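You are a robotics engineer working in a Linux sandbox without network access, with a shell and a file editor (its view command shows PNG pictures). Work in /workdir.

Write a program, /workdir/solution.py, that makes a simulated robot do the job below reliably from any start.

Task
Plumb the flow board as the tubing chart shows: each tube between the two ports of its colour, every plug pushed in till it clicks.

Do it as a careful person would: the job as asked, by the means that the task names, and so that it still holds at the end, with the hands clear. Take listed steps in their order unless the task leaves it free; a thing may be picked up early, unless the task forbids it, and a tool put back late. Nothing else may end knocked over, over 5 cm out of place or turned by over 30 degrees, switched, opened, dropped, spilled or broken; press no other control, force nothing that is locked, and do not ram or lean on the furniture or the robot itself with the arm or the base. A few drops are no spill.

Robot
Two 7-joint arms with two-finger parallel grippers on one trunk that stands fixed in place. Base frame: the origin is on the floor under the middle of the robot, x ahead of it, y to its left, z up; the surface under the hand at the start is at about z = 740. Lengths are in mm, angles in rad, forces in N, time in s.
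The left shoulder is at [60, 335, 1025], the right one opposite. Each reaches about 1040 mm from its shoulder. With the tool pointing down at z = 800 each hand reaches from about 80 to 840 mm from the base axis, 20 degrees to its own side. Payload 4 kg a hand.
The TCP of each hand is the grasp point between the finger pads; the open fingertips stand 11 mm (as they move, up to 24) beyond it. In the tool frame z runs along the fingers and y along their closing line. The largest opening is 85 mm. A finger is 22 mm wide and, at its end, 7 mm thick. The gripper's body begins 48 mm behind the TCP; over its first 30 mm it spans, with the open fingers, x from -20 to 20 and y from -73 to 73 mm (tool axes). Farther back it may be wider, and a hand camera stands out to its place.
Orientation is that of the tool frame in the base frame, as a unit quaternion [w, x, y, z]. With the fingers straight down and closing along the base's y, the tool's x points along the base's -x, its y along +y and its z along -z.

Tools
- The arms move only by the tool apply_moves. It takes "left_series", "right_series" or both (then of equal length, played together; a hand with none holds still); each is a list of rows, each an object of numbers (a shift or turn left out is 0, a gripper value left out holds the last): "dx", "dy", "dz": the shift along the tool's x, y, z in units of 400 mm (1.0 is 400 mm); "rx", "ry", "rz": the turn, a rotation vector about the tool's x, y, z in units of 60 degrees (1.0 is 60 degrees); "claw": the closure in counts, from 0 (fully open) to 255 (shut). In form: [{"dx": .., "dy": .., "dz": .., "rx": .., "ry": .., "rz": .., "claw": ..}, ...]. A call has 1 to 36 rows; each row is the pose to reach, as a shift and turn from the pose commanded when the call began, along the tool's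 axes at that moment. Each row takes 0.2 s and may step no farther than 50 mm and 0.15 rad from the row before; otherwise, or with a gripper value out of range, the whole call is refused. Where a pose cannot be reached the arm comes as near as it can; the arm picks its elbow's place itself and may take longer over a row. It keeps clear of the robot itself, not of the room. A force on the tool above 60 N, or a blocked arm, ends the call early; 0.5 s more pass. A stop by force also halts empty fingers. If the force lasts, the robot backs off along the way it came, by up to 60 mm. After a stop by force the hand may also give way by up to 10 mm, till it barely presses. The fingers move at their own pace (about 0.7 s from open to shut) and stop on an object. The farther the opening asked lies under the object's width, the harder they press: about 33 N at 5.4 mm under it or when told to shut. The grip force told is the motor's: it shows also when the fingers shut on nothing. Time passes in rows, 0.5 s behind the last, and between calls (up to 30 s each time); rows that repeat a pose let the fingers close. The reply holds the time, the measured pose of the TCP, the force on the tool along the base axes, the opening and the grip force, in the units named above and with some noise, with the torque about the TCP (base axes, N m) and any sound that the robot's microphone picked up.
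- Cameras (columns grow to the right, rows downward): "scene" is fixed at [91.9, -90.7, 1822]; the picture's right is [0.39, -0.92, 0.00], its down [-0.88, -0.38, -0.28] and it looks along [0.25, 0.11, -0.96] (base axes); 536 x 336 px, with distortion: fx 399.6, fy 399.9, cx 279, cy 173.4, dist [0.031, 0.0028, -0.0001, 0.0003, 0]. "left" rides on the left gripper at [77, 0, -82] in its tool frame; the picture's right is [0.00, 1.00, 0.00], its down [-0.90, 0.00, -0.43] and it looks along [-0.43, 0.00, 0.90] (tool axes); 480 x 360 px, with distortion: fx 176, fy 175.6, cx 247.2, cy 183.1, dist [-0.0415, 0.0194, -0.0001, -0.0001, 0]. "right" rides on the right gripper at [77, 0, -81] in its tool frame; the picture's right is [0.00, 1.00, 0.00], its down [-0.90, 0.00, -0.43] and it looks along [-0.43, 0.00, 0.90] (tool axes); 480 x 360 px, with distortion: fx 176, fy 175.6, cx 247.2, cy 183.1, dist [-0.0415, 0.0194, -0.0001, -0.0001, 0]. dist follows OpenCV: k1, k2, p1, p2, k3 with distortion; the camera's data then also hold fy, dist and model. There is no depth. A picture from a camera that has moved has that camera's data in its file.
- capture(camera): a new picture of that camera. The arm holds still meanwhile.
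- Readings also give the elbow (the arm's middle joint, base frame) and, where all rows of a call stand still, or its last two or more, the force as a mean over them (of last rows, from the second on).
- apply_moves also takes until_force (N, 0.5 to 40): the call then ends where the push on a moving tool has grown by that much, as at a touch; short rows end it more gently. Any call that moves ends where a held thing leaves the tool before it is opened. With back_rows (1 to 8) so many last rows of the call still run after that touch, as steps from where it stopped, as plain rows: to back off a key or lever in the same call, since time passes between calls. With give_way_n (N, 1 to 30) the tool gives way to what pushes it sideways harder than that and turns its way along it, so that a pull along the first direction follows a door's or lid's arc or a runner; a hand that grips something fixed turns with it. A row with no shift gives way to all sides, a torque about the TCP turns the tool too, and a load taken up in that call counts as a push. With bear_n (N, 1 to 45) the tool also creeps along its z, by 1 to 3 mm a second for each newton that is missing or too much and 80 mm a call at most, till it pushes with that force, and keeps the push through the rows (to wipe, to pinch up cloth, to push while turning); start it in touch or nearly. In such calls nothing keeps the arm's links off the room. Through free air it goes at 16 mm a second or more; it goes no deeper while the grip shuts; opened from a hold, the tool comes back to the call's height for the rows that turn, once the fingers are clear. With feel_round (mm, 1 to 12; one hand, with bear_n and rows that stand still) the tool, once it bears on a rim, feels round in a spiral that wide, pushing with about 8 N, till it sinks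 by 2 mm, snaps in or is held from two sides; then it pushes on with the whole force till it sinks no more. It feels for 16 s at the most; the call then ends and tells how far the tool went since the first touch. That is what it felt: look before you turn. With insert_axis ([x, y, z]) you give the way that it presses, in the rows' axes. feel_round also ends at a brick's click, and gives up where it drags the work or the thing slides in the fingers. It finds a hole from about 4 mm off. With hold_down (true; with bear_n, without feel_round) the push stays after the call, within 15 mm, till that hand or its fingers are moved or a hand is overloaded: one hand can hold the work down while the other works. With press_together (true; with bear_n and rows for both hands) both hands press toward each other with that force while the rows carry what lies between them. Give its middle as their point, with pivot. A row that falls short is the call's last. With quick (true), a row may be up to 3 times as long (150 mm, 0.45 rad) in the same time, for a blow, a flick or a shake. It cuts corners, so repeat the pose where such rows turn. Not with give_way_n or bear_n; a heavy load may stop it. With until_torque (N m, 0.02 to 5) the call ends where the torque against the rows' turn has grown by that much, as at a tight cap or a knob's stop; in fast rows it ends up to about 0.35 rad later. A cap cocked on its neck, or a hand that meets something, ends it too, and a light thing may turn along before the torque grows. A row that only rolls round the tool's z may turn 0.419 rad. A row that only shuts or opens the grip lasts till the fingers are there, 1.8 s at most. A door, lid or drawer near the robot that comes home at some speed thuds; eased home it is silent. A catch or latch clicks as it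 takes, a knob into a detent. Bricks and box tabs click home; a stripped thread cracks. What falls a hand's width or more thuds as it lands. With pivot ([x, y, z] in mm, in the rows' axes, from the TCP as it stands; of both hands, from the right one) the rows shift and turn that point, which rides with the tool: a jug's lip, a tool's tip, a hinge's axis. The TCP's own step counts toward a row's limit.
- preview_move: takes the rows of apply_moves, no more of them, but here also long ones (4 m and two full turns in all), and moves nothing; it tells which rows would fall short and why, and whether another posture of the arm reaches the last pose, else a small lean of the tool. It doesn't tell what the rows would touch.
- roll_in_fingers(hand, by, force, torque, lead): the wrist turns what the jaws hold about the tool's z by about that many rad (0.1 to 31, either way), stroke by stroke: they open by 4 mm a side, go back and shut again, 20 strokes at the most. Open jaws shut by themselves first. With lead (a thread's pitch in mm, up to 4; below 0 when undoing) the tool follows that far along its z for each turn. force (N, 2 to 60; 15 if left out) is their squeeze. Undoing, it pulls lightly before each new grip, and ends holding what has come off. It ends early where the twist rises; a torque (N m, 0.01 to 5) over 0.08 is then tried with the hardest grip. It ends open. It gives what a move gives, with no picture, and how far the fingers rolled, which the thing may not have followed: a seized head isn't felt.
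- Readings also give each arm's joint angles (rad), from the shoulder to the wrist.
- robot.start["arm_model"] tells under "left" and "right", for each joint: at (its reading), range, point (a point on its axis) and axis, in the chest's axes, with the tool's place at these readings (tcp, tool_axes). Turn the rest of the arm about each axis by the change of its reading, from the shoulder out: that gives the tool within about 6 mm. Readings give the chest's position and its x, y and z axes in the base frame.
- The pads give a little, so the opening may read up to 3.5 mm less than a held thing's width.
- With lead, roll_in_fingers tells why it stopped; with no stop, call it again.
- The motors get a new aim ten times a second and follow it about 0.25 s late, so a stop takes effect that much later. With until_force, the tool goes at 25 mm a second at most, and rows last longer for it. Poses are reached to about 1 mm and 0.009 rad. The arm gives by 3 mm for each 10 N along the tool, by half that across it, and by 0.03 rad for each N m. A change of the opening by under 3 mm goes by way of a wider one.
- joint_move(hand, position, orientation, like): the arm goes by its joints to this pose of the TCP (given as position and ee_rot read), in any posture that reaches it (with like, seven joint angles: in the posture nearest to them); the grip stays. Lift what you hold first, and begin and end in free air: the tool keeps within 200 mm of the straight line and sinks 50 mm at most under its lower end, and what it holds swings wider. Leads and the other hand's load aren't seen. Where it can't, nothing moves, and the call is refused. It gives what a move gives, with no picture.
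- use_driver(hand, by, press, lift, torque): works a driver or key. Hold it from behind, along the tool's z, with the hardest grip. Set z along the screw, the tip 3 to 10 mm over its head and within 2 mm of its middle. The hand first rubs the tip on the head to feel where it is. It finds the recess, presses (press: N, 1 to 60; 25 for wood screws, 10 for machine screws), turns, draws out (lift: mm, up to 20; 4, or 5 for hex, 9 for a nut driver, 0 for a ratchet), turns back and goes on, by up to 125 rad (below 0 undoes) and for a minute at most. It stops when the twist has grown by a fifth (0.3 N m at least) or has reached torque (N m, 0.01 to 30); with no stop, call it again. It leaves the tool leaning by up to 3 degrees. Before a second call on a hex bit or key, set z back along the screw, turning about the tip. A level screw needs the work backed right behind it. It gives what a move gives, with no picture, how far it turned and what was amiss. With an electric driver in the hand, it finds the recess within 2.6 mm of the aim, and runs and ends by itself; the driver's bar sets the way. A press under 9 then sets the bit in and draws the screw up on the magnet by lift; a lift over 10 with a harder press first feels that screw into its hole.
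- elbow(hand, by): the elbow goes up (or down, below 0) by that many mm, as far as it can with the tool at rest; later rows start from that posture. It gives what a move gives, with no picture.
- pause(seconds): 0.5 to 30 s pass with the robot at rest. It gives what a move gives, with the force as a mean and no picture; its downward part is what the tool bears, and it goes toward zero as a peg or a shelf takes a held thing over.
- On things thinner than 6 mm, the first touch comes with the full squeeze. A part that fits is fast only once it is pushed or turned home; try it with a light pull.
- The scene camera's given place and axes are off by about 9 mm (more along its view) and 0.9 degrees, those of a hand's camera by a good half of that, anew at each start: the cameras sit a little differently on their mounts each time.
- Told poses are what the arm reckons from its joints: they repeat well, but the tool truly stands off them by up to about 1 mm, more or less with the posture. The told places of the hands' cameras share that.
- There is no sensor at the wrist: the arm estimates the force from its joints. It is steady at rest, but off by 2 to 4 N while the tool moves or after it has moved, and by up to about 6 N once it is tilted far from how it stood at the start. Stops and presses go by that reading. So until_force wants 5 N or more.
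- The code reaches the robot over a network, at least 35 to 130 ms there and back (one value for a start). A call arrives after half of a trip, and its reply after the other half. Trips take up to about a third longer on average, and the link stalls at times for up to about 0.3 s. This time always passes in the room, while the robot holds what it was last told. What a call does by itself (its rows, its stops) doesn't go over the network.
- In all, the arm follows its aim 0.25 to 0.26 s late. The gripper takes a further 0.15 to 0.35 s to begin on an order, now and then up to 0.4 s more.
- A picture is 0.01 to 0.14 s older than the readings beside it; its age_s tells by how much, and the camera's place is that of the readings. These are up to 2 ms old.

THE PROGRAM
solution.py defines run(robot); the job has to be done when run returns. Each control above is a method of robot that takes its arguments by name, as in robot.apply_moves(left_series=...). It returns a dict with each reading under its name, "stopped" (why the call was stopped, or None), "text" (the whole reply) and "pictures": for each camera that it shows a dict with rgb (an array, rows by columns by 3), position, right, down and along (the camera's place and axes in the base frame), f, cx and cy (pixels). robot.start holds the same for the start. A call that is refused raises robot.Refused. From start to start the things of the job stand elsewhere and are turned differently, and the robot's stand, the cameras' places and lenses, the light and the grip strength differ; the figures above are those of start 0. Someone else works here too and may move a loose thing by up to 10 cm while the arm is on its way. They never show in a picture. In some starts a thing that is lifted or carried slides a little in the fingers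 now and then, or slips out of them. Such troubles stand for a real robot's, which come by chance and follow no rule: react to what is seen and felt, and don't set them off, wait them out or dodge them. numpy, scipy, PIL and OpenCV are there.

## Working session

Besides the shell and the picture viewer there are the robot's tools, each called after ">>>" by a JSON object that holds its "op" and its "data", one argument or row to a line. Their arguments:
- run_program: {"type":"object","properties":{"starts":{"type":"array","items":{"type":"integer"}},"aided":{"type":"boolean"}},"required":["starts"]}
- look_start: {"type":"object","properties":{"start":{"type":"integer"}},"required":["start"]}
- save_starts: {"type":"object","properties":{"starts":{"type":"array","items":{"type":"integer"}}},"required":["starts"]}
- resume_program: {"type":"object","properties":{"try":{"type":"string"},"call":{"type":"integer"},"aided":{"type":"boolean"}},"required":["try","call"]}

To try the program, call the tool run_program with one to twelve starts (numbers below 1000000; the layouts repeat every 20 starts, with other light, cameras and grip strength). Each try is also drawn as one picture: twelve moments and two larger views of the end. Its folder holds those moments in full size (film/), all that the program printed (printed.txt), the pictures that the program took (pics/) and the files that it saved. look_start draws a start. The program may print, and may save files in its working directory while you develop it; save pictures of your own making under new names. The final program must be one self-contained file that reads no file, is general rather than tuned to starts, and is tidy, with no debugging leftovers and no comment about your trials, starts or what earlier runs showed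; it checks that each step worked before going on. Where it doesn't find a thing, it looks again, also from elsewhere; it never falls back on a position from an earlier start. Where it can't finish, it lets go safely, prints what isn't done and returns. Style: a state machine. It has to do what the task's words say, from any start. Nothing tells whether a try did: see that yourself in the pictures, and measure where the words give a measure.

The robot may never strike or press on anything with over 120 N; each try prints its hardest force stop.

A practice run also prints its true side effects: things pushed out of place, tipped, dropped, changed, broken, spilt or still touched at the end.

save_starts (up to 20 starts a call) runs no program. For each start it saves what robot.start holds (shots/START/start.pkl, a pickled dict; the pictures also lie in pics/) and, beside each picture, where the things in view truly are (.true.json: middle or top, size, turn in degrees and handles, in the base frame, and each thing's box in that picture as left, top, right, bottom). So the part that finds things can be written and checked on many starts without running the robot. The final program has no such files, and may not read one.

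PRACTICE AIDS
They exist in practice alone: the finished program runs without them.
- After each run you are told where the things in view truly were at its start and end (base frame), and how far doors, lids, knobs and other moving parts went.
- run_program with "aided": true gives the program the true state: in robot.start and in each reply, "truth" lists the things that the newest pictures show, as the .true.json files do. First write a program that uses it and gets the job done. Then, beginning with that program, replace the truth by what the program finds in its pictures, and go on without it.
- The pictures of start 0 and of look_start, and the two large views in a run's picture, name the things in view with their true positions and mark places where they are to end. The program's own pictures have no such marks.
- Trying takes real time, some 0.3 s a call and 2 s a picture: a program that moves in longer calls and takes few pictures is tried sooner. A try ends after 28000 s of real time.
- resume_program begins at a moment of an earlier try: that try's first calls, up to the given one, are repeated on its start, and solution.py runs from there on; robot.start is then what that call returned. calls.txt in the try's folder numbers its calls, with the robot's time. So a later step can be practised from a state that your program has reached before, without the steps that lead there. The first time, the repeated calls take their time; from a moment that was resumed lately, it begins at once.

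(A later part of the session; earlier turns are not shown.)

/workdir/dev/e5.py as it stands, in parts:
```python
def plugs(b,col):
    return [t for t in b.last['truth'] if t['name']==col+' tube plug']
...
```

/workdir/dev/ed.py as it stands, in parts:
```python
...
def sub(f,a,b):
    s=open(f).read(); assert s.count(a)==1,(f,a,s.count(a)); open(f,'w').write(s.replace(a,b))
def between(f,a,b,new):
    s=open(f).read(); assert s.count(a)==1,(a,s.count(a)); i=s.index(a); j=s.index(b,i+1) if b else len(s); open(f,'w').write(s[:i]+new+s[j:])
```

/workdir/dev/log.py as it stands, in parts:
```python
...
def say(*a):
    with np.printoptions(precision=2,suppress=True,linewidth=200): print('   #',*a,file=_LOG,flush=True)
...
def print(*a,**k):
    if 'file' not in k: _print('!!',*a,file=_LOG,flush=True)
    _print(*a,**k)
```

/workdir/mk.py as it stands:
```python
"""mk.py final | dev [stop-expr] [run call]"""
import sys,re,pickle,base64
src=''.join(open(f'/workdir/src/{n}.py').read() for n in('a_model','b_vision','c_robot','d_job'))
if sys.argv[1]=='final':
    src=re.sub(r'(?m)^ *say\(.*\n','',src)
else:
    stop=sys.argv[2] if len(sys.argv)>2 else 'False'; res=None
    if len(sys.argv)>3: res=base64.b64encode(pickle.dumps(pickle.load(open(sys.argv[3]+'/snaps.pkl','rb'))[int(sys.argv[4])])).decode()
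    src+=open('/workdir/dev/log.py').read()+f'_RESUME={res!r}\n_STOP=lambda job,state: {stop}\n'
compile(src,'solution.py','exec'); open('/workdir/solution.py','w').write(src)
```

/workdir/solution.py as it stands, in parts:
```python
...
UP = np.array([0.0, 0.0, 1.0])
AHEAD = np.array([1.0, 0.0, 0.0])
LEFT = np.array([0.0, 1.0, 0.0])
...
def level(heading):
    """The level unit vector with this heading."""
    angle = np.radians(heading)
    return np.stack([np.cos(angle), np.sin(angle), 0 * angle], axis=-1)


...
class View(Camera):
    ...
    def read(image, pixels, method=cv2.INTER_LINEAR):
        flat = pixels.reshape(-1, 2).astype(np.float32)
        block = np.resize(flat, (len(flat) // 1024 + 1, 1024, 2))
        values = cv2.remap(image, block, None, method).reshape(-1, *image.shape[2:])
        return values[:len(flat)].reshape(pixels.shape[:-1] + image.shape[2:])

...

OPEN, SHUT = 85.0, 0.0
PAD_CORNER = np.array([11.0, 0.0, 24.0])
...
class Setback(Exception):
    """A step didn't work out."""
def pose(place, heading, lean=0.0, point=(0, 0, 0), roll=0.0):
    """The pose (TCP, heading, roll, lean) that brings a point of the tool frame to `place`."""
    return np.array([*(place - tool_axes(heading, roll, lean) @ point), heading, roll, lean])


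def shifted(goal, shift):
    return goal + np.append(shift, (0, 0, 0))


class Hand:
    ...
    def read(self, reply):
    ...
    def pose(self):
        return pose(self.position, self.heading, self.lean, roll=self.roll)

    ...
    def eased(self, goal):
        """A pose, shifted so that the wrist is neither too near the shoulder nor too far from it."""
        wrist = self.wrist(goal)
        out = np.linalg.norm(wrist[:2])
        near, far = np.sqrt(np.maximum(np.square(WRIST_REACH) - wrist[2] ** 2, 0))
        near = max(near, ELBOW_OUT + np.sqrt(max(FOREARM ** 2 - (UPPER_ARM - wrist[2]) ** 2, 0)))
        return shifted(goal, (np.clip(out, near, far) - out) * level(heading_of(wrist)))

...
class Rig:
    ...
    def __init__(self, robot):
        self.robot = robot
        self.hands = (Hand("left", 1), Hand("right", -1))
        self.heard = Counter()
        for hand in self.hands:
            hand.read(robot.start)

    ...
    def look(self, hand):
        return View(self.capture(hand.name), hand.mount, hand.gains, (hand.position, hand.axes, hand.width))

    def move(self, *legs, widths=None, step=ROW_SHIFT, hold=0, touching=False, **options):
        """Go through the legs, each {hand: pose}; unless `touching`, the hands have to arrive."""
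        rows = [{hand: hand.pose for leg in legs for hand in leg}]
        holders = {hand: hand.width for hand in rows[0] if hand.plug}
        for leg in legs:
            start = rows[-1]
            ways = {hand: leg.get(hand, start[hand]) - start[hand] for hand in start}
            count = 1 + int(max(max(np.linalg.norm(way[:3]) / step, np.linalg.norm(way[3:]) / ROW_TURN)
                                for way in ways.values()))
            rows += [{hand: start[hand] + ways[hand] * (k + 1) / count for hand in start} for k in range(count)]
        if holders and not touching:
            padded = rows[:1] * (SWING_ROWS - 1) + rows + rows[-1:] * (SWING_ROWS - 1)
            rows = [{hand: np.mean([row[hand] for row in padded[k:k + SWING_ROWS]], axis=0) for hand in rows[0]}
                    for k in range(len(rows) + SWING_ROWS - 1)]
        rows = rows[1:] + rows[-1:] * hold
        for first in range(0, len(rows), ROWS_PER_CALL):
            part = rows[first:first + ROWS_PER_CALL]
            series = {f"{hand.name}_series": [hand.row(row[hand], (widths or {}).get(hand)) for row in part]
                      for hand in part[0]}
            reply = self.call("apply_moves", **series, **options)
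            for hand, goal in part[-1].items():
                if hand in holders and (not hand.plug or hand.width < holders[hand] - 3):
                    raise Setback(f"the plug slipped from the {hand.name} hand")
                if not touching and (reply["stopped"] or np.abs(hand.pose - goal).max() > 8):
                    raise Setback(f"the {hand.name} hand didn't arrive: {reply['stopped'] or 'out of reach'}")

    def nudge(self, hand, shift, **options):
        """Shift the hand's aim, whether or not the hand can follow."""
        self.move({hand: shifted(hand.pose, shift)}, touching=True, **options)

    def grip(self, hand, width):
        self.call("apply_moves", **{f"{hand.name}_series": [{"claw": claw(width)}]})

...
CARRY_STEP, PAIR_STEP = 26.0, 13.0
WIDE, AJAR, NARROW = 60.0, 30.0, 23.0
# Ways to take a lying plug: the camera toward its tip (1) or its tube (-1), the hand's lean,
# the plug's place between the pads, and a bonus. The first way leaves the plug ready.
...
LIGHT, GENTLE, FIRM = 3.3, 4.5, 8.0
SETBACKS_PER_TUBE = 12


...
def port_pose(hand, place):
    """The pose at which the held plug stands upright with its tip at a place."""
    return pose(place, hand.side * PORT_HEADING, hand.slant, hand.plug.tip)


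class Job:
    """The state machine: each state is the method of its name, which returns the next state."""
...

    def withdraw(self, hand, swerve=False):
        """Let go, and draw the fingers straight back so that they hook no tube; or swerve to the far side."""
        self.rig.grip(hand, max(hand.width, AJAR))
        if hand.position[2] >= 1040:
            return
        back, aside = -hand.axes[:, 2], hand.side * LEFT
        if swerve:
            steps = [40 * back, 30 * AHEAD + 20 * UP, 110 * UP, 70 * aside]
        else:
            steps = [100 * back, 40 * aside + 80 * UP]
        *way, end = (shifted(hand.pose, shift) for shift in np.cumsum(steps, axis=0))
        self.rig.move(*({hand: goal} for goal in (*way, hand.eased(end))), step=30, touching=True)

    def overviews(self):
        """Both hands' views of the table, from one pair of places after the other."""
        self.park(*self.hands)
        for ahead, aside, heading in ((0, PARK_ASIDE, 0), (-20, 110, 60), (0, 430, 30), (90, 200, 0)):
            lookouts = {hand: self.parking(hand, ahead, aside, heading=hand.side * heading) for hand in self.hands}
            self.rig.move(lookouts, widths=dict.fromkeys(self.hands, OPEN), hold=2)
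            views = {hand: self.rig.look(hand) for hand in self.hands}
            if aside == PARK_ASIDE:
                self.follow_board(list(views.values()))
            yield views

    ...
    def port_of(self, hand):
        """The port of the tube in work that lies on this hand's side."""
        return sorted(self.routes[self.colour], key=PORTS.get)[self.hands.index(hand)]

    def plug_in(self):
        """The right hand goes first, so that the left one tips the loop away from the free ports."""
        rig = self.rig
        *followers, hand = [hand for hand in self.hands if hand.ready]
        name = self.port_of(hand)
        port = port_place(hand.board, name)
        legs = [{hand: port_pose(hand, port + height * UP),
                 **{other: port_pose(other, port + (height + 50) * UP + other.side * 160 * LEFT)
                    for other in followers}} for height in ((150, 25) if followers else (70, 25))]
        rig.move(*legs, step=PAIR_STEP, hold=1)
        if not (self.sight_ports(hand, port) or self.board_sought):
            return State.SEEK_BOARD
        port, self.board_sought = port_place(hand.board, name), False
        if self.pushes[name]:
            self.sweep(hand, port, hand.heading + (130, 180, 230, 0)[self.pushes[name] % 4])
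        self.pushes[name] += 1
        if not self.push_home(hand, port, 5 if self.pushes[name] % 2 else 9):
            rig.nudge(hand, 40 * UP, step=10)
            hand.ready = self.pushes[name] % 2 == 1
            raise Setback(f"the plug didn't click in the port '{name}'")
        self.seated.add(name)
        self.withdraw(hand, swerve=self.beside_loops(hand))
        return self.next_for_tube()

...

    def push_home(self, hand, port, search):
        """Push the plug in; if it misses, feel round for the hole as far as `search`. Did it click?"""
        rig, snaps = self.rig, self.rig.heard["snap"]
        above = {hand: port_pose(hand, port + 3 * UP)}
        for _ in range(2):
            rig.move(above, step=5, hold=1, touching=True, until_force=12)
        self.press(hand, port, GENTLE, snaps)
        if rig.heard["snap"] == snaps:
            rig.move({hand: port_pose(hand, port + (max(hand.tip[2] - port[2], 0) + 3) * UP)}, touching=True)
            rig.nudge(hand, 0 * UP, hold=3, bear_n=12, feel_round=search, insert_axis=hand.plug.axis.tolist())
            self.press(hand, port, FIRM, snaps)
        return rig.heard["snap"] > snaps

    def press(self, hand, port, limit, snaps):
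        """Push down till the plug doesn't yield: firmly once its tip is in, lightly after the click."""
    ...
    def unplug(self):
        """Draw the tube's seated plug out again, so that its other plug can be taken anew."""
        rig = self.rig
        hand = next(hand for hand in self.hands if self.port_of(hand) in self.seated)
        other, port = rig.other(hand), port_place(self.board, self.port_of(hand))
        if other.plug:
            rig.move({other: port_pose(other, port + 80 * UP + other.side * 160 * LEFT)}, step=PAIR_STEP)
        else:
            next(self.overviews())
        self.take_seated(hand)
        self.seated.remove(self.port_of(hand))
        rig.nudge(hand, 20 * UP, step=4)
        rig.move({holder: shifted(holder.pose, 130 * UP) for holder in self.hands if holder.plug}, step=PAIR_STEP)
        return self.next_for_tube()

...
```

```bash
cd /workdir; cat > dev/e6.py <<'E'
exec(open('dev/ed.py').read())
sub(C, "OPEN, SHUT = 85.0, 0.0", "OPEN, WIDE, AJAR, NARROW, SHUT = 85.0, 60.0, 30.0, 23.0, 0.0")
sub(D, "WIDE, AJAR, NARROW = 60.0, 30.0, 23.0\n", "")
sub(C, '''        """Go through the legs, each {hand: pose}; unless `touching`, the hands have to arrive."""''',
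       '''        """Go through the legs, each {hand: pose}; unless `touching`, the hands have to arrive. Was the way free?"""''')
sub(C, '''            reply = self.call("apply_moves", **series, **options)
            for hand, goal in part[-1].items():
                if hand in holders and (not hand.plug or hand.width < holders[hand] - 3):
                    raise Setback(f"the plug slipped from the {hand.name} hand")
                if not touching and (reply["stopped"] or np.abs(hand.pose - goal).max() > 8):
                    raise Setback(f"the {hand.name} hand didn't arrive: {reply['stopped'] or 'out of reach'}")
''', '''            stop = self.call("apply_moves", **series, **options)["stopped"] or ""
            self.check_holds(holders, stop)
            for hand, goal in part[-1].items():
                if not touching and (stop or np.abs(hand.pose - goal).max() > 8):
                    raise Setback(f"the {hand.name} hand didn't arrive: {stop or 'out of reach'}")
            if "force" in stop:
                return False
        return True

    def check_holds(self, widths, stop):
        """See that the hands still hold their plugs. A loose one is let go: squeezed on, it would shoot out."""
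        for hand, width in widths.items():
            if f"({hand.name} hand): the held thing left" in stop:
                self.grip(hand, AJAR)
            if not hand.plug or hand.width < width - 3:
                raise Setback(f"the plug slipped from the {hand.name} hand")
''')
sub(D, "SETBACKS_PER_TUBE = 12\n", "SNAG_FORCES = (6, 10, 40)  # N; a hand that is held back tries every way out before it pulls harder\nSETBACKS_PER_TUBE = 12\n")
between(D, "    def withdraw(self, hand, swerve=False):", "    def overviews(self):", '''    def withdraw(self, hand, swerve=False):
        """Let go and get clear: straight back, or in a way that sheds a loop from a knuckle or the camera."""
        rig = self.rig
        rig.grip(hand, max(hand.width, AJAR))
        if hand.position[2] >= 1040:
            return
        back, aside, outward = -hand.axes[:, 2], hand.side * LEFT, level(hand.heading)
        start = shifted(hand.pose, 40 * back)
        straight = [60 * back, 40 * aside + 80 * UP]
        off_knuckle = [30 * AHEAD + 20 * UP, 110 * UP, 70 * aside]
        off_camera = [15 * UP - 105 * outward, 120 * UP, 105 * outward + 70 * aside]
        ways = (off_knuckle, off_camera, straight) if swerve else (straight, off_camera, off_knuckle)
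        for force, steps in itertools.product(SNAG_FORCES, ways):
            *way, end = (shifted(start, shift) for shift in np.cumsum(steps, axis=0))
            rig.move({hand: start}, step=20, touching=True)
            if rig.move(*({hand: goal} for goal in (*way, hand.eased(end))), step=30, touching=True, until_force=force):
                return
            say("snag", force, len(steps), hand.position - start[:3], rig.look(hand).focal)
        raise Setback(f"the {hand.name} hand is caught")

''')
between(D, "        legs = [{hand: port_pose(hand, port + height * UP),", "        rig.move(*legs, step=PAIR_STEP, hold=1)", '''        heights = (25,) if np.linalg.norm(hand.tip - port) < 60 else (150 if followers else 70, 25)
        legs = [{hand: port_pose(hand, port + height * UP),
                 **{other: port_pose(other, port + (height + 50) * UP + other.side * 160 * LEFT)
                    for other in followers}} for height in heights]
''')
sub(D, '''        if not self.push_home(hand, port, 5 if self.pushes[name] % 2 else 9):
''', '''        snaps = rig.heard["snap"]
        try:
            self.push_home(hand, port, 5 if self.pushes[name] % 2 else 9, snaps)
        finally:
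            if rig.heard["snap"] > snaps:
                self.seated.add(name)
        if name not in self.seated:
''')
sub(D, '''port '{name}'")
        self.seated.add(name)
''', '''port '{name}'")
''')
sub(D, '''    def push_home(self, hand, port, search):
        """Push the plug in; if it misses, feel round for the hole as far as `search`. Did it click?"""
        rig, snaps = self.rig, self.rig.heard["snap"]
''', '''    def push_home(self, hand, port, search, snaps):
        """Push the plug in; if there is no new click, feel round for the hole as far as `search`."""
        rig = self.rig
''')
sub(D, '''            self.press(hand, port, FIRM, snaps)
        return rig.heard["snap"] > snaps
''', '''            self.press(hand, port, FIRM, snaps)
''')
sub(D, '''        self.seated.remove(self.port_of(hand))
        rig.nudge(hand, 20 * UP, step=4)
''', '''        rig.nudge(hand, 20 * UP, step=4)
        self.seated.remove(self.port_of(hand))
''')
E
cat dev/ed.py; python dev/e6.py && python mk.py final && diff final_v8.py solution.py | head -150; awk 'length>120' solution.py; cp solution.py cand.py
cat > dev/probe6.py <<'E'

def run(robot):
    job = Job(robot); rig = job.rig; L, R = rig.hands
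    orig = rig.call
    def call(control, **a):
        r = orig(control, **a)
        if control == "apply_moves": print("   ", r["time"], R.pose.round(), r["right_force"], r.get("heard"), (r["stopped"] or "")[:70])
        return r
    rig.call = call
    job.withdraw(R)
E
cat cand.py dev/probe6.py > solution.py
```

```text
A,B,C,D=('/workdir/src/%s.py'%n for n in('a_model','b_vision','c_robot','d_job'))
def sub(f,a,b):
    s=open(f).read(); assert s.count(a)==1,(f,a,s.count(a)); open(f,'w').write(s.replace(a,b))
def between(f,a,b,new):
    s=open(f).read(); assert s.count(a)==1,(a,s.count(a)); i=s.index(a); j=s.index(b,i+1) if b else len(s); open(f,'w').write(s[:i]+new+s[j:])
630c630
< OPEN, SHUT = 85.0, 0.0
---
> OPEN, WIDE, AJAR, NARROW, SHUT = 85.0, 60.0, 30.0, 23.0, 0.0
762c762
<         """Go through the legs, each {hand: pose}; unless `touching`, the hands have to arrive."""
---
>         """Go through the legs, each {hand: pose}; unless `touching`, the hands have to arrive. Was the way free?"""
780c780,781
<             reply = self.call("apply_moves", **series, **options)
---
>             stop = self.call("apply_moves", **series, **options)["stopped"] or ""
>             self.check_holds(holders, stop)
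782,785c783,795
<                 if hand in holders and (not hand.plug or hand.width < holders[hand] - 3):
<                     raise Setback(f"the plug slipped from the {hand.name} hand")
<                 if not touching and (reply["stopped"] or np.abs(hand.pose - goal).max() > 8):
<                     raise Setback(f"the {hand.name} hand didn't arrive: {reply['stopped'] or 'out of reach'}")
---
>                 if not touching and (stop or np.abs(hand.pose - goal).max() > 8):
>                     raise Setback(f"the {hand.name} hand didn't arrive: {stop or 'out of reach'}")
>             if "force" in stop:
>                 return False
>         return True
> 
>     def check_holds(self, widths, stop):
>         """See that the hands still hold their plugs. A loose one is let go: squeezed on, it would shoot out."""
>         for hand, width in widths.items():
>             if f"({hand.name} hand): the held thing left" in stop:
>                 self.grip(hand, AJAR)
>             if not hand.plug or hand.width < width - 3:
>                 raise Setback(f"the plug slipped from the {hand.name} hand")
820d829
< WIDE, AJAR, NARROW = 60.0, 30.0, 23.0
831a841
> SNAG_FORCES = (6, 10, 40)  # N; a hand that is held back tries every way out before it pulls harder
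941,942c951,953
<         """Let go, and draw the fingers straight back so that they hook no tube; or swerve to the far side."""
<         self.rig.grip(hand, max(hand.width, AJAR))
---
>         """Let go and get clear: straight back, or in a way that sheds a loop from a knuckle or the camera."""
>         rig = self.rig
>         rig.grip(hand, max(hand.width, AJAR))
945,951c956,967
<         back, aside = -hand.axes[:, 2], hand.side * LEFT
<         if swerve:
<             steps = [40 * back, 30 * AHEAD + 20 * UP, 110 * UP, 70 * aside]
<         else:
<             steps = [100 * back, 40 * aside + 80 * UP]
<         *way, end = (shifted(hand.pose, shift) for shift in np.cumsum(steps, axis=0))
<         self.rig.move(*({hand: goal} for goal in (*way, hand.eased(end))), step=30, touching=True)
---
>         back, aside, outward = -hand.axes[:, 2], hand.side * LEFT, level(hand.heading)
>         start = shifted(hand.pose, 40 * back)
>         straight = [60 * back, 40 * aside + 80 * UP]
>         off_knuckle = [30 * AHEAD + 20 * UP, 110 * UP, 70 * aside]
>         off_camera = [15 * UP - 105 * outward, 120 * UP, 105 * outward + 70 * aside]
>         ways = (off_knuckle, off_camera, straight) if swerve else (straight, off_camera, off_knuckle)
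>         for force, steps in itertools.product(SNAG_FORCES, ways):
>             *way, end = (shifted(start, shift) for shift in np.cumsum(steps, axis=0))
>             rig.move({hand: start}, step=20, touching=True)
>             if rig.move(*({hand: goal} for goal in (*way, hand.eased(end))), step=30, touching=True, until_force=force):
>                 return
>         raise Setback(f"the {hand.name} hand is caught")
1240a1257
>         heights = (25,) if np.linalg.norm(hand.tip - port) < 60 else (150 if followers else 70, 25)
1243c1260
<                     for other in followers}} for height in ((150, 25) if followers else (70, 25))]
---
>                     for other in followers}} for height in heights]
1251c1268,1274
<         if not self.push_home(hand, port, 5 if self.pushes[name] % 2 else 9):
---
>         snaps = rig.heard["snap"]
>         try:
>             self.push_home(hand, port, 5 if self.pushes[name] % 2 else 9, snaps)
>         finally:
>             if rig.heard["snap"] > snaps:
>                 self.seated.add(name)
>         if name not in self.seated:
1255d1277
<         self.seated.add(name)
1278,1280c1300,1302
<     def push_home(self, hand, port, search):
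<         """Push the plug in; if it misses, feel round for the hole as far as `search`. Did it click?"""
<         rig, snaps = self.rig, self.rig.heard["snap"]
---
>     def push_home(self, hand, port, search, snaps):
>         """Push the plug in; if there is no new click, feel round for the hole as far as `search`."""
>         rig = self.rig
1289d1310
<         return rig.heard["snap"] > snaps
1381d1401
<         self.seated.remove(self.port_of(hand))
1382a1403
>         self.seated.remove(self.port_of(hand))
```

```bash
cd /workdir; python - <<'E'
exec(open('dev/ed.py').read())
sub(C, '''        for hand, width in widths.items():
            if f"''', '''        for hand in self.hands:
            if f"''')
sub(C, "            if not hand.plug or hand.width < width - 3:\n", "            if hand in widths and (not hand.plug or hand.width < widths[hand] - 3):\n")
E
python mk.py final; cp solution.py cand.py; cat cand.py dev/probe6.py > solution.py
```

```text
(no output)
```

>>> {"op": "resume_program", "data": {
  "try": "runs/036_start200",
  "call": 372
}}

```text
start 200: the program ran to its end; ended at 696 s after 5 calls; force stops 0; side effects: flow red tube b is still touched; picture: runs/043_start200/film.png
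truly, at the start (base frame, mm): red tube middle [447.0, -254.0, 743.0]; red tube plug middle [359.0, -200.0, 747.0], turned 69.0 degrees; red tube plug middle [364.0, -244.0, 747.0], turned 137.0 degrees; yellow tube middle [515.0, -214.0, 743.0]; yellow tube plug middle [484.0, -60.0, 747.0], turned 8.0 degrees; yellow tube plug middle [546.0, -369.0, 747.0], turned -172.0 degrees; blue tube middle [442.0, -314.0, 743.0]; blue tube plug middle [345.0, -321.0, 747.0], turned 111.0 degrees; blue tube plug middle [369.0, -378.0, 747.0], turned 109.0 degrees; green tube middle [369.0, 415.0, 743.0]; green tube plug middle [282.0, 458.0, 747.0], turned 82.0 degrees; green tube plug middle [274.0, 392.0, 747.0], turned 82.0 degrees; black tube middle [392.0, 268.0, 743.0]; black tube plug middle [318.0, 332.0, 747.0], turned 67.0 degrees; black tube plug middle [294.0, 271.0, 747.0], turned 67.0 degrees; tubing chart middle [682.0, 28.0, 873.0], turned -102.0 degrees
truly, at the end (base frame, mm): red tube middle [254.0, 201.0, 879.0]; red tube plug middle [298.0, 118.0, 795.0], turned -69.0 degrees; red tube plug middle [300.0, 279.0, 879.0], turned 52.0 degrees; yellow tube middle [302.0, 123.0, 819.0]; yellow tube plug middle [344.0, 118.0, 795.0], turned 79.0 degrees; yellow tube plug middle [344.0, 72.0, 795.0], turned -68.0 degrees; blue tube middle [340.0, -4.0, 852.0]; blue tube plug middle [298.0, 71.0, 796.0], turned 95.0 degrees; blue tube plug middle [390.0, 20.0, 795.0], turned -88.0 degrees; green tube middle [320.0, -115.0, 853.0]; green tube plug middle [390.0, -105.0, 795.0], turned -51.0 degrees; green tube plug middle [315.0, -44.0, 795.0], turned 70.0 degrees; black tube middle [262.0, -78.0, 863.0]; black tube plug middle [262.0, 1.0, 796.0], turned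 70.0 degrees; black tube plug middle [315.0, -89.0, 795.0], turned -93.0 degrees; flow board middle [330.0, 41.0, 762.0], turned -90.0 degrees
    676.0 [304. 102. 814. -70.  -0.  41.] [-1.5, -0.4, 1.0] None 
    677.1 [313.  77. 842. -70.   0.  41.] [0.4, 0.4, -0.4] None 
    679.0 [317.  66. 857. -70.   0.  42.] [-0.9, 1.4, 0.4] None stopped in row 2 (right hand): the force on the tool changed by as muc
    679.8 [314.  75. 843. -70.  -0.  41.] [1.1, -1.8, -0.2] None 
    696.4 [313.   8. 980. -70.  -0.  41.] [0.8, -2.1, 1.1] None
```

```bash
cd /workdir; python mk.py dev "False"
```

```text
(no output)
```

>>> {"op": "run_program", "data": {
  "starts": [140,141,142,143,144,145,146,147,148,149,150,200],
  "aided": true
}}

```text
start 140: the program ran to its end; ended at 651 s after 355 calls; force stops 0; side effects: none; picture: runs/044_start140/film.png
truly, at the start (base frame, mm): red tube middle [447.0, -254.0, 743.0]; red tube plug middle [358.0, -200.0, 747.0], turned 69.0 degrees; red tube plug middle [364.0, -245.0, 747.0], turned 137.0 degrees; yellow tube middle [515.0, -215.0, 743.0]; yellow tube plug middle [484.0, -60.0, 747.0], turned 8.0 degrees; yellow tube plug middle [546.0, -370.0, 747.0], turned -172.0 degrees; blue tube middle [442.0, -314.0, 743.0]; blue tube plug middle [344.0, -321.0, 747.0], turned 111.0 degrees; blue tube plug middle [369.0, -378.0, 747.0], turned 109.0 degrees; green tube middle [370.0, 415.0, 743.0]; green tube plug middle [282.0, 458.0, 747.0], turned 82.0 degrees; green tube plug middle [275.0, 392.0, 747.0], turned 82.0 degrees; black tube middle [392.0, 268.0, 743.0]; black tube plug middle [318.0, 332.0, 747.0], turned 66.0 degrees; black tube plug middle [294.0, 271.0, 747.0], turned 67.0 degrees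; tubing chart middle [682.0, 28.0, 873.0], turned -102.0 degrees
truly, at the end (base frame, mm): red tube middle [369.0, 128.0, 828.0]; red tube plug middle [361.0, 181.0, 795.0], turned 72.0 degrees; red tube plug middle [298.0, 119.0, 796.0], turned -70.0 degrees; yellow tube middle [296.0, 109.0, 816.0]; yellow tube plug middle [343.0, 118.0, 796.0], turned 86.0 degrees; yellow tube plug middle [344.0, 71.0, 795.0], turned -68.0 degrees; blue tube middle [366.0, 88.0, 811.0]; blue tube plug middle [298.0, 71.0, 795.0], turned 98.0 degrees; blue tube plug middle [391.0, 20.0, 796.0], turned -68.0 degrees; green tube middle [345.0, -107.0, 873.0]; green tube plug middle [315.0, -44.0, 795.0], turned 71.0 degrees; green tube plug middle [390.0, -105.0, 795.0], turned -94.0 degrees; black tube middle [279.0, -67.0, 877.0]; black tube plug middle [262.0, 1.0, 795.0], turned 71.0 degrees; black tube plug middle [315.0, -89.0, 795.0], turned -97.0 degrees; flow board middle [330.0, 41.0, 762.0], turned -90.0 degrees
pick_up (red): the plug slipped from the right hand
All tubes are plumbed as the chart shows.

start 141: the program ran to its end; ended at 707 s after 390 calls; force stops 0; side effects: none; picture: runs/044_start141/film.png
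truly, at the start (base frame, mm): red tube middle [532.0, -277.0, 744.0]; red tube plug middle [441.0, -242.0, 747.0], turned -94.0 degrees; red tube plug middle [439.0, -306.0, 747.0], turned -75.0 degrees; yellow tube middle [577.0, -278.0, 744.0]; yellow tube plug middle [537.0, -125.0, 747.0], turned 15.0 degrees; yellow tube plug middle [610.0, -432.0, 747.0], turned -167.0 degrees; blue tube middle [392.0, -321.0, 742.0]; blue tube plug middle [292.0, -294.0, 747.0], turned 118.0 degrees; blue tube plug middle [328.0, -350.0, 747.0], turned 122.0 degrees; green tube middle [416.0, 403.0, 743.0]; green tube plug middle [323.0, 433.0, 747.0], turned 90.0 degrees; green tube plug middle [326.0, 367.0, 747.0], turned 90.0 degrees; black tube middle [505.0, 244.0, 743.0]; black tube plug middle [414.0, 280.0, 747.0], turned 86.0 degrees; black tube plug middle [412.0, 214.0, 747.0], turned 86.0 degrees; flow board middle [392.0, -3.0, 762.0], turned -89.0 degrees
truly, at the end (base frame, mm): red tube middle [420.0, 81.0, 819.0]; red tube plug middle [419.0, 137.0, 795.0], turned 92.0 degrees; red tube plug middle [358.0, 73.0, 795.0], turned -67.0 degrees; yellow tube middle [364.0, 78.0, 815.0]; yellow tube plug middle [404.0, 74.0, 795.0], turned 80.0 degrees; yellow tube plug middle [404.0, 28.0, 795.0], turned -70.0 degrees; blue tube middle [422.0, 31.0, 803.0]; blue tube plug middle [358.0, 27.0, 795.0], turned 27.0 degrees; blue tube plug middle [452.0, -22.0, 796.0], turned -70.0 degrees; green tube middle [408.0, -151.0, 871.0]; green tube plug middle [378.0, -88.0, 795.0], turned 72.0 degrees; green tube plug middle [454.0, -147.0, 795.0], turned -96.0 degrees; black tube middle [382.0, -73.0, 801.0]; black tube plug middle [325.0, -45.0, 795.0], turned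 17.0 degrees; black tube plug middle [379.0, -134.0, 795.0], turned -91.0 degrees; flow board middle [392.0, -3.0, 762.0], turned -89.0 degrees
plug_in (red): the plug didn't click in the port 'injector 1'
plug_in (red): the plug didn't click in the port 'injector 1'
All tubes are plumbed as the chart shows.

start 142: the program ran to its end; ended at 623 s after 330 calls; force stops 0; side effects: none; picture: runs/044_start142/film.png
truly, at the start (base frame, mm): red tube middle [559.0, -309.0, 744.0]; red tube plug middle [463.0, -290.0, 747.0], turned 98.0 degrees; red tube plug middle [473.0, -355.0, 747.0], turned 103.0 degrees; yellow tube middle [576.0, -371.0, 743.0]; yellow tube plug middle [573.0, -213.0, 747.0], turned 89.0 degrees; yellow tube plug middle [579.0, -529.0, 747.0], turned 178.0 degrees; blue tube middle [479.0, -414.0, 743.0]; blue tube plug middle [392.0, -371.0, 747.0], turned 81.0 degrees; blue tube plug middle [384.0, -436.0, 747.0], turned 81.0 degrees; green tube middle [555.0, 361.0, 743.0]; green tube plug middle [458.0, 367.0, 747.0], turned 104.0 degrees; green tube plug middle [476.0, 304.0, 747.0], turned 104.0 degrees; black tube middle [524.0, 244.0, 743.0]; black tube plug middle [427.0, 255.0, 747.0], turned 101.0 degrees; black tube plug middle [442.0, 191.0, 747.0], turned 101.0 degrees; flow board middle [439.0, -67.0, 762.0], turned -94.0 degrees
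truly, at the end (base frame, mm): red tube middle [480.0, 56.0, 815.0]; red tube plug middle [411.0, 13.0, 796.0], turned 113.0 degrees; red tube plug middle [478.0, 72.0, 795.0], turned -140.0 degrees; yellow tube middle [416.0, 20.0, 816.0]; yellow tube plug middle [457.0, 9.0, 795.0], turned 75.0 degrees; yellow tube plug middle [454.0, -36.0, 795.0], turned -70.0 degrees; blue tube middle [480.0, -23.0, 810.0]; blue tube plug middle [408.0, -34.0, 795.0], turned 90.0 degrees; blue tube plug middle [498.0, -90.0, 795.0], turned -68.0 degrees; green tube middle [448.0, -211.0, 874.0]; green tube plug middle [419.0, -151.0, 795.0], turned 71.0 degrees; green tube plug middle [490.0, -215.0, 795.0], turned -89.0 degrees; black tube middle [386.0, -170.0, 878.0]; black tube plug middle [369.0, -102.0, 796.0], turned 71.0 degrees; black tube plug middle [416.0, -196.0, 795.0], turned -92.0 degrees; tubing chart middle [726.0, -170.0, 873.0], turned -93.0 degrees
All tubes are plumbed as the chart shows.

start 143: the program ran to its end; ended at 624 s after 332 calls; force stops 0; side effects: none; picture: runs/044_start143/film.png
truly, at the start (base frame, mm): red tube middle [410.0, -332.0, 743.0]; red tube plug middle [312.0, -330.0, 747.0], turned 107.0 degrees; red tube plug middle [333.0, -392.0, 747.0], turned 106.0 degrees; yellow tube middle [472.0, -331.0, 743.0]; yellow tube plug middle [486.0, -173.0, 747.0], turned -8.0 degrees; yellow tube plug middle [456.0, -488.0, 747.0], turned -4.0 degrees; blue tube middle [452.0, -465.0, 746.0]; blue tube plug middle [400.0, -421.0, 747.0], turned 89.0 degrees; blue tube plug middle [401.0, -487.0, 747.0], turned 88.0 degrees; green tube middle [447.0, 288.0, 743.0]; green tube plug middle [364.0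, 339.0, 747.0], turned 76.0 degrees; green tube plug middle [350.0, 275.0, 747.0], turned 76.0 degrees; black tube middle [443.0, 189.0, 743.0]; black tube plug middle [346.0, 198.0, 747.0], turned 102.0 degrees; black tube plug middle [362.0, 134.0, 747.0], turned 103.0 degrees; tubing chart middle [640.0, -125.0, 873.0], turned -80.0 degrees
truly, at the end (base frame, mm): red tube middle [384.0, -19.0, 834.0]; red tube plug middle [376.0, 29.0, 795.0], turned 93.0 degrees; red tube plug middle [308.0, -28.0, 796.0], turned -71.0 degrees; yellow tube middle [314.0, -17.0, 818.0]; yellow tube plug middle [354.0, -32.0, 795.0], turned 50.0 degrees; yellow tube plug middle [350.0, -78.0, 795.0], turned -44.0 degrees; blue tube middle [377.0, -80.0, 822.0]; blue tube plug middle [304.0, -75.0, 795.0], turned 32.0 degrees; blue tube plug middle [393.0, -132.0, 796.0], turned -71.0 degrees; green tube middle [306.0, -261.0, 833.0]; green tube plug middle [383.0, -257.0, 795.0], turned -59.0 degrees; green tube plug middle [313.0, -191.0, 795.0], turned 68.0 degrees; black tube middle [238.0, -219.0, 828.0]; black tube plug middle [309.0, -236.0, 795.0], turned -54.0 degrees; black tube plug middle [263.0, -142.0, 796.0], turned 70.0 degrees; flow board middle [334.0, -108.0, 762.0], turned -95.0 degrees
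All tubes are plumbed as the chart shows.

start 144: the program ran to its end; ended at 631 s after 351 calls; force stops 0; side effects: none; picture: runs/044_start144/film.png
truly, at the start (base frame, mm): red tube middle [494.0, -227.0, 744.0]; red tube plug middle [396.0, -233.0, 747.0], turned 110.0 degrees; red tube plug middle [423.0, -293.0, 747.0], turned -172.0 degrees; yellow tube middle [542.0, -231.0, 743.0]; yellow tube plug middle [554.0, -74.0, 747.0], turned -4.0 degrees; yellow tube plug middle [525.0, -388.0, 747.0], turned 168.0 degrees; blue tube middle [393.0, -307.0, 743.0]; blue tube plug middle [296.0, -319.0, 747.0], turned 114.0 degrees; green tube middle [447.0, 356.0, 743.0]; green tube plug middle [365.0, 408.0, 747.0], turned 76.0 degrees; green tube plug middle [350.0, 344.0, 747.0], turned 76.0 degrees; black tube middle [477.0, 209.0, 743.0]; black tube plug middle [399.0, 269.0, 747.0], turned 70.0 degrees; black tube plug middle [379.0, 206.0, 747.0], turned 75.0 degrees; tubing chart middle [684.0, -6.0, 873.0], turned -88.0 degrees; flow board middle [388.0, -8.0, 762.0], turned -84.0 degrees
truly, at the end (base frame, mm): red tube middle [376.0, 116.0, 880.0]; red tube plug middle [403.0, 134.0, 795.0], turned 93.0 degrees; red tube plug middle [347.0, 65.0, 795.0], turned -71.0 degrees; yellow tube middle [359.0, 83.0, 835.0]; yellow tube plug middle [392.0, 70.0, 795.0], turned 77.0 degrees; yellow tube plug middle [397.0, 24.0, 795.0], turned -70.0 degrees; blue tube middle [424.0, 39.0, 807.0]; blue tube plug middle [352.0, 19.0, 795.0], turned 93.0 degrees; blue tube plug middle [450.0, -22.0, 795.0], turned -72.0 degrees; green tube middle [418.0, -153.0, 872.0]; green tube plug middle [381.0, -94.0, 795.0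], turned 70.0 degrees; green tube plug middle [462.0, -147.0, 795.0], turned -87.0 degrees; black tube middle [394.0, -72.0, 810.0]; black tube plug middle [324.0, -55.0, 795.0], turned 92.0 degrees; black tube plug middle [386.0, -139.0, 795.0], turned -95.0 degrees; flow board middle [388.0, -8.0, 762.0], turned -84.0 degrees
All tubes are plumbed as the chart shows.

start 145: the program ran to its end; ended at 642 s after 371 calls; force stops 0; side effects: none; picture: runs/044_start145/film.png
truly, at the start (base frame, mm): red tube middle [510.0, -291.0, 743.0]; red tube plug middle [439.0, -224.0, 747.0], turned 64.0 degrees; red tube plug middle [413.0, -284.0, 747.0], turned 65.0 degrees; yellow tube middle [635.0, -298.0, 744.0]; yellow tube plug middle [648.0, -140.0, 747.0], turned -8.0 degrees; yellow tube plug middle [624.0, -455.0, 747.0], turned -107.0 degrees; blue tube middle [634.0, -349.0, 743.0]; blue tube plug middle [538.0, -320.0, 747.0], turned 92.0 degrees; blue tube plug middle [546.0, -391.0, 747.0], turned 93.0 degrees; green tube middle [563.0, 444.0, 743.0]; green tube plug middle [466.0, 430.0, 747.0], turned 116.0 degrees; green tube plug middle [497.0, 372.0, 747.0], turned 116.0 degrees; black tube middle [615.0, 306.0, 743.0]; black tube plug middle [517.0, 297.0, 747.0], turned 113.0 degrees; black tube plug middle [545.0, 237.0, 747.0], turned 113.0 degrees; flow board middle [486.0, 8.0, 762.0], turned -87.0 degrees
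truly, at the end (base frame, mm): red tube middle [488.0, 125.0, 880.0]; red tube plug middle [509.0, 150.0, 795.0], turned 88.0 degrees; red tube plug middle [449.0, 84.0, 795.0], turned -71.0 degrees; yellow tube middle [465.0, 101.0, 820.0]; yellow tube plug middle [495.0, 86.0, 795.0], turned 85.0 degrees; yellow tube plug middle [497.0, 40.0, 795.0], turned -79.0 degrees; blue tube middle [518.0, 45.0, 802.0]; blue tube plug middle [451.0, 38.0, 795.0], turned 87.0 degrees; blue tube plug middle [547.0, -9.0, 795.0], turned -11.0 degrees; green tube middle [479.0, -149.0, 822.0]; green tube plug middle [552.0, -134.0, 795.0], turned -48.0 degrees; green tube plug middle [474.0, -77.0, 795.0], turned 69.0 degrees; black tube middle [477.0, -61.0, 801.0]; black tube plug middle [420.0, -35.0, 795.0], turned 17.0 degrees; black tube plug middle [477.0, -122.0, 795.0], turned -86.0 degrees; flow board middle [486.0, 8.0, 762.0], turned -87.0 degrees
All tubes are plumbed as the chart shows.

start 146: the program ran to its end; ended at 1562 s after 878 calls; force stops 1, the hardest at 60 N; side effects: none; picture: runs/044_start146/film.png
truly, at the start (base frame, mm): red tube middle [406.0, -253.0, 743.0]; red tube plug middle [313.0, -221.0, 747.0], turned 89.0 degrees; red tube plug middle [314.0, -287.0, 747.0], turned 88.0 degrees; yellow tube middle [580.0, -179.0, 743.0]; yellow tube plug middle [548.0, -24.0, 747.0], turned 8.0 degrees; yellow tube plug middle [611.0, -334.0, 747.0], turned -172.0 degrees; blue tube middle [466.0, -331.0, 743.0]; blue tube plug middle [407.0, -253.0, 747.0], turned 144.0 degrees; blue tube plug middle [371.0, -309.0, 747.0], turned 54.0 degrees; green tube middle [385.0, 357.0, 743.0]; green tube plug middle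 [289.0, 375.0, 747.0], turned 97.0 degrees; green tube plug middle [299.0, 310.0, 747.0], turned 97.0 degrees; black tube middle [502.0, 276.0, 743.0]; black tube plug middle [404.0, 273.0, 747.0], turned 110.0 degrees; black tube plug middle [428.0, 212.0, 747.0], turned 110.0 degrees; tubing chart middle [710.0, 78.0, 873.0], turned -101.0 degrees
truly, at the end (base frame, mm): red tube middle [391.0, 91.0, 819.0]; red tube plug middle [410.0, 131.0, 795.0], turned -90.0 degrees; red tube plug middle [343.0, 71.0, 795.0], turned -40.0 degrees; yellow tube middle [424.0, 36.0, 825.0]; yellow tube plug middle [386.0, 23.0, 795.0], turned -38.0 degrees; yellow tube plug middle [388.0, 69.0, 797.0], turned 46.0 degrees; blue tube middle [412.0, 38.0, 807.0]; blue tube plug middle [341.0, 26.0, 796.0], turned 93.0 degrees; blue tube plug middle [430.0, -31.0, 795.0], turned -72.0 degrees; green tube middle [376.0, -158.0, 870.0]; green tube plug middle [351.0, -91.0, 795.0], turned 72.0 degrees; green tube plug middle [422.0, -156.0, 795.0], turned -96.0 degrees; black tube middle [318.0, -110.0, 877.0]; black tube plug middle [301.0, -43.0, 795.0], turned 72.0 degrees; black tube plug middle [348.0, -136.0, 795.0], turned -93.0 degrees; tubing chart middle [710.0, 78.0, 873.0], turned -101.0 degrees
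plug_in (red): the plug didn't click in the port 'injector 1'
plug_in (red): the plug didn't click in the port 'injector 1'
plug_in (red): the plug didn't click in the port 'pump'
plug_in (red): the plug didn't click in the port 'pump'
unplug (red): the plug slipped from the right hand
check: no plug is to be seen in injector 3
unplug (yellow): the plug slipped from the left hand
catch (yellow): the hanging plug isn't to be seen
catch (yellow): the hanging plug isn't to be seen
check: no plug is to be seen in injector 1, pump
catch (red): the hanging plug isn't to be seen
catch (red): the hanging plug isn't to be seen
All tubes are plumbed as the chart shows.

start 147: the program ran to its end; ended at 564 s after 320 calls; force stops 0; side effects: none; picture: runs/044_start147/film.png
truly, at the start (base frame, mm): red tube middle [559.0, -226.0, 744.0]; red tube plug middle [463.0, -247.0, 747.0], turned 121.0 degrees; red tube plug middle [498.0, -303.0, 747.0], turned 125.0 degrees; yellow tube middle [591.0, -293.0, 743.0]; yellow tube plug middle [575.0, -136.0, 747.0], turned 93.0 degrees; yellow tube plug middle [607.0, -450.0, 747.0], turned -177.0 degrees; blue tube middle [489.0, -343.0, 742.0]; blue tube plug middle [391.0, -315.0, 747.0], turned 98.0 degrees; blue tube plug middle [404.0, -380.0, 747.0], turned 99.0 degrees; green tube middle [534.0, 354.0, 743.0]; green tube plug middle [446.0, 397.0, 747.0], turned 81.0 degrees; green tube plug middle [439.0, 332.0, 747.0], turned 82.0 degrees; black tube middle [438.0, 223.0, 743.0]; black tube plug middle [362.0, 285.0, 747.0], turned 69.0 degrees; black tube plug middle [341.0, 222.0, 747.0], turned 69.0 degrees; flow board middle [429.0, 0.0, 762.0], turned -95.0 degrees
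truly, at the end (base frame, mm): red tube middle [400.0, 143.0, 826.0]; red tube plug middle [471.0, 136.0, 795.0], turned -125.0 degrees; red tube plug middle [403.0, 79.0, 796.0], turned 111.0 degrees; yellow tube middle [424.0, 94.0, 813.0]; yellow tube plug middle [449.0, 75.0, 795.0], turned 74.0 degrees; yellow tube plug middle [445.0, 29.0, 796.0], turned -69.0 degrees; blue tube middle [465.0, 35.0, 807.0]; blue tube plug middle [399.0, 33.0, 796.0], turned 69.0 degrees; blue tube plug middle [487.0, -26.0, 795.0], turned -70.0 degrees; green tube middle [430.0, -149.0, 872.0]; green tube plug middle [406.0, -83.0, 795.0], turned 71.0 degrees; green tube plug middle [476.0, -150.0, 795.0], turned -94.0 degrees; black tube middle [373.0, -102.0, 878.0]; black tube plug middle [358.0, -34.0, 796.0], turned 70.0 degrees; black tube plug middle [402.0, -129.0, 795.0], turned -92.0 degrees; flow board middle [429.0, 0.0, 762.0], turned -95.0 degrees
All tubes are plumbed as the chart shows.

start 148: the program ran to its end; ended at 604 s after 341 calls; force stops 0; side effects: none; picture: runs/044_start148/film.png
truly, at the start (base frame, mm): red tube middle [422.0, -266.0, 743.0]; red tube plug middle [336.0, -219.0, 747.0], turned 79.0 degrees; red tube plug middle [327.0, -284.0, 747.0], turned 78.0 degrees; yellow tube middle [490.0, -226.0, 744.0]; yellow tube plug middle [459.0, -71.0, 747.0], turned 9.0 degrees; yellow tube plug middle [522.0, -381.0, 747.0], turned -86.0 degrees; blue tube middle [502.0, -326.0, 743.0]; blue tube plug middle [413.0, -340.0, 747.0], turned 119.0 degrees; blue tube plug middle [423.0, -388.0, 747.0], turned 109.0 degrees; green tube middle [384.0, 368.0, 743.0]; green tube plug middle [314.0, 437.0,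 747.0], turned 63.0 degrees; green tube plug middle [287.0, 377.0, 747.0], turned 63.0 degrees; black tube middle [343.0, 268.0, 743.0]; tubing chart middle [651.0, -28.0, 873.0], turned -80.0 degrees; flow board middle [332.0, 7.0, 762.0], turned -91.0 degrees
truly, at the end (base frame, mm): red tube middle [331.0, 136.0, 879.0]; red tube plug middle [364.0, 146.0, 795.0], turned 96.0 degrees; red tube plug middle [300.0, 85.0, 795.0], turned -72.0 degrees; yellow tube middle [316.0, 100.0, 823.0]; yellow tube plug middle [346.0, 84.0, 797.0], turned 68.0 degrees; yellow tube plug middle [346.0, 37.0, 796.0], turned -65.0 degrees; blue tube middle [325.0, 22.0, 811.0]; blue tube plug middle [392.0, -14.0, 795.0], turned 179.0 degrees; blue tube plug middle [300.0, 38.0, 795.0], turned 68.0 degrees; green tube middle [345.0, -142.0, 872.0]; green tube plug middle [316.0, -78.0, 796.0], turned 70.0 degrees; green tube plug middle [390.0, -140.0, 795.0], turned -92.0 degrees; black tube middle [284.0, -99.0, 878.0]; black tube plug middle [263.0, -32.0, 795.0], turned 71.0 degrees; black tube plug middle [315.0, -123.0, 795.0], turned -92.0 degrees; tubing chart middle [651.0, -28.0, 873.0], turned -80.0 degrees
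All tubes are plumbed as the chart shows.

start 149: the program ran to its end; ended at 586 s after 329 calls; force stops 0; side effects: none; picture: runs/044_start149/film.png
truly, at the start (base frame, mm): red tube middle [476.0, -229.0, 743.0]; red tube plug middle [380.0, -243.0, 747.0], turned 117.0 degrees; red tube plug middle [411.0, -304.0, 747.0], turned -152.0 degrees; yellow tube middle [569.0, -289.0, 743.0]; yellow tube plug middle [525.0, -139.0, 747.0], turned 27.0 degrees; yellow tube plug middle [576.0, -445.0, 747.0], turned -5.0 degrees; blue tube middle [418.0, -319.0, 743.0]; blue tube plug middle [323.0, -344.0, 747.0], turned 122.0 degrees; blue tube plug middle [360.0, -399.0, 747.0], turned 122.0 degrees; green tube middle [493.0, 259.0, 744.0]; green tube plug middle [411.0, 311.0, 747.0], turned 76.0 degrees; green tube plug middle [396.0, 246.0, 747.0], turned 84.0 degrees; black tube middle [417.0, 246.0, 743.0]; black tube plug middle [333.0, 295.0, 747.0], turned 78.0 degrees; black tube plug middle [321.0, 230.0, 747.0], turned 78.0 degrees; flow board middle [371.0, 4.0, 762.0], turned -94.0 degrees
truly, at the end (base frame, mm): red tube middle [397.0, 102.0, 874.0]; red tube plug middle [409.0, 142.0, 795.0], turned 85.0 degrees; red tube plug middle [343.0, 83.0, 796.0], turned -68.0 degrees; yellow tube middle [358.0, 98.0, 820.0]; yellow tube plug middle [389.0, 80.0, 795.0], turned 46.0 degrees; yellow tube plug middle [386.0, 34.0, 795.0], turned -47.0 degrees; blue tube middle [413.0, 48.0, 810.0]; blue tube plug middle [340.0, 37.0, 795.0], turned 97.0 degrees; blue tube plug middle [430.0, -20.0, 796.0], turned -73.0 degrees; green tube middle [374.0, -146.0, 870.0]; green tube plug middle [351.0, -80.0, 795.0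], turned 70.0 degrees; green tube plug middle [422.0, -145.0, 795.0], turned -101.0 degrees; black tube middle [315.0, -101.0, 877.0]; black tube plug middle [300.0, -32.0, 796.0], turned 70.0 degrees; black tube plug middle [348.0, -125.0, 795.0], turned -97.0 degrees; flow board middle [371.0, 4.0, 762.0], turned -94.0 degrees
All tubes are plumbed as the chart shows.

start 150: the program ran to its end; ended at 635 s after 348 calls; force stops 0; side effects: none; picture: runs/044_start150/film.png
truly, at the start (base frame, mm): red tube middle [480.0, -329.0, 743.0]; red tube plug middle [415.0, -256.0, 747.0], turned 59.0 degrees; red tube plug middle [383.0, -314.0, 747.0], turned 59.0 degrees; yellow tube middle [592.0, -266.0, 743.0]; yellow tube plug middle [580.0, -108.0, 747.0], turned 1.0 degrees; yellow tube plug middle [604.0, -423.0, 747.0], turned -179.0 degrees; blue tube middle [579.0, -497.0, 743.0]; blue tube plug middle [517.0, -421.0, 747.0], turned 57.0 degrees; blue tube plug middle [483.0, -478.0, 747.0], turned 57.0 degrees; green tube middle [502.0, 318.0, 743.0]; green tube plug middle [429.0, 383.0, 747.0], turned 66.0 degrees; green tube plug middle [404.0, 322.0, 747.0], turned 66.0 degrees; black tube middle [437.0, 220.0, 743.0]; black tube plug middle [350.0, 264.0, 747.0], turned 81.0 degrees; black tube plug middle [341.0, 199.0, 747.0], turned 81.0 degrees; flow board middle [443.0, -43.0, 762.0], turned -93.0 degrees
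truly, at the end (base frame, mm): red tube middle [453.0, 76.0, 880.0]; red tube plug middle [481.0, 95.0, 795.0], turned 91.0 degrees; red tube plug middle [414.0, 36.0, 796.0], turned -71.0 degrees; yellow tube middle [430.0, 51.0, 821.0]; yellow tube plug middle [461.0, 34.0, 795.0], turned 83.0 degrees; yellow tube plug middle [458.0, -13.0, 795.0], turned -71.0 degrees; blue tube middle [481.0, -11.0, 801.0]; blue tube plug middle [412.0, -10.0, 795.0], turned 89.0 degrees; blue tube plug middle [502.0, -67.0, 796.0], turned -20.0 degrees; green tube middle [452.0, -188.0, 875.0]; green tube plug middle [423.0, -127.0, 795.0], turned 70.0 degrees; green tube plug middle [494.0, -191.0, 795.0], turned -89.0 degrees; black tube middle [386.0, -148.0, 877.0]; black tube plug middle [372.0, -78.0, 796.0], turned 71.0 degrees; black tube plug middle [420.0, -172.0, 795.0], turned -99.0 degrees; flow board middle [443.0, -43.0, 762.0], turned -93.0 degrees
All tubes are plumbed as the chart shows.

start 200: the program ran to its end; ended at 592 s after 322 calls; force stops 0; side effects: none; picture: runs/044_start200/film.png
truly, at the start (base frame, mm): red tube middle [447.0, -254.0, 743.0]; red tube plug middle [359.0, -200.0, 747.0], turned 69.0 degrees; red tube plug middle [364.0, -244.0, 747.0], turned 137.0 degrees; yellow tube middle [515.0, -214.0, 743.0]; yellow tube plug middle [484.0, -60.0, 747.0], turned 8.0 degrees; yellow tube plug middle [546.0, -369.0, 747.0], turned -172.0 degrees; blue tube middle [442.0, -314.0, 743.0]; blue tube plug middle [345.0, -321.0, 747.0], turned 111.0 degrees; blue tube plug middle [369.0, -378.0, 747.0], turned 109.0 degrees; green tube middle [369.0, 415.0, 743.0]; green tube plug middle [282.0, 458.0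, 747.0], turned 82.0 degrees; green tube plug middle [274.0, 392.0, 747.0], turned 82.0 degrees; black tube middle [392.0, 268.0, 743.0]; black tube plug middle [318.0, 332.0, 747.0], turned 67.0 degrees; black tube plug middle [294.0, 271.0, 747.0], turned 67.0 degrees; tubing chart middle [682.0, 28.0, 873.0], turned -102.0 degrees
truly, at the end (base frame, mm): red tube middle [330.0, 168.0, 880.0]; red tube plug middle [361.0, 181.0, 795.0], turned 93.0 degrees; red tube plug middle [298.0, 118.0, 795.0], turned -69.0 degrees; yellow tube middle [302.0, 124.0, 820.0]; yellow tube plug middle [344.0, 118.0, 796.0], turned 76.0 degrees; yellow tube plug middle [344.0, 71.0, 795.0], turned -69.0 degrees; blue tube middle [368.0, 87.0, 810.0]; blue tube plug middle [297.0, 72.0, 795.0], turned 96.0 degrees; blue tube plug middle [390.0, 21.0, 795.0], turned -70.0 degrees; green tube middle [344.0, -106.0, 873.0]; green tube plug middle [315.0, -44.0, 795.0], turned 70.0 degrees; green tube plug middle [390.0, -105.0, 795.0], turned -93.0 degrees; black tube middle [279.0, -67.0, 877.0]; black tube plug middle [262.0, 1.0, 795.0], turned 70.0 degrees; black tube plug middle [315.0, -89.0, 795.0], turned -95.0 degrees; flow board middle [330.0, 41.0, 762.0], turned -90.0 degrees
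All tubes are plumbed as the chart shows.
```

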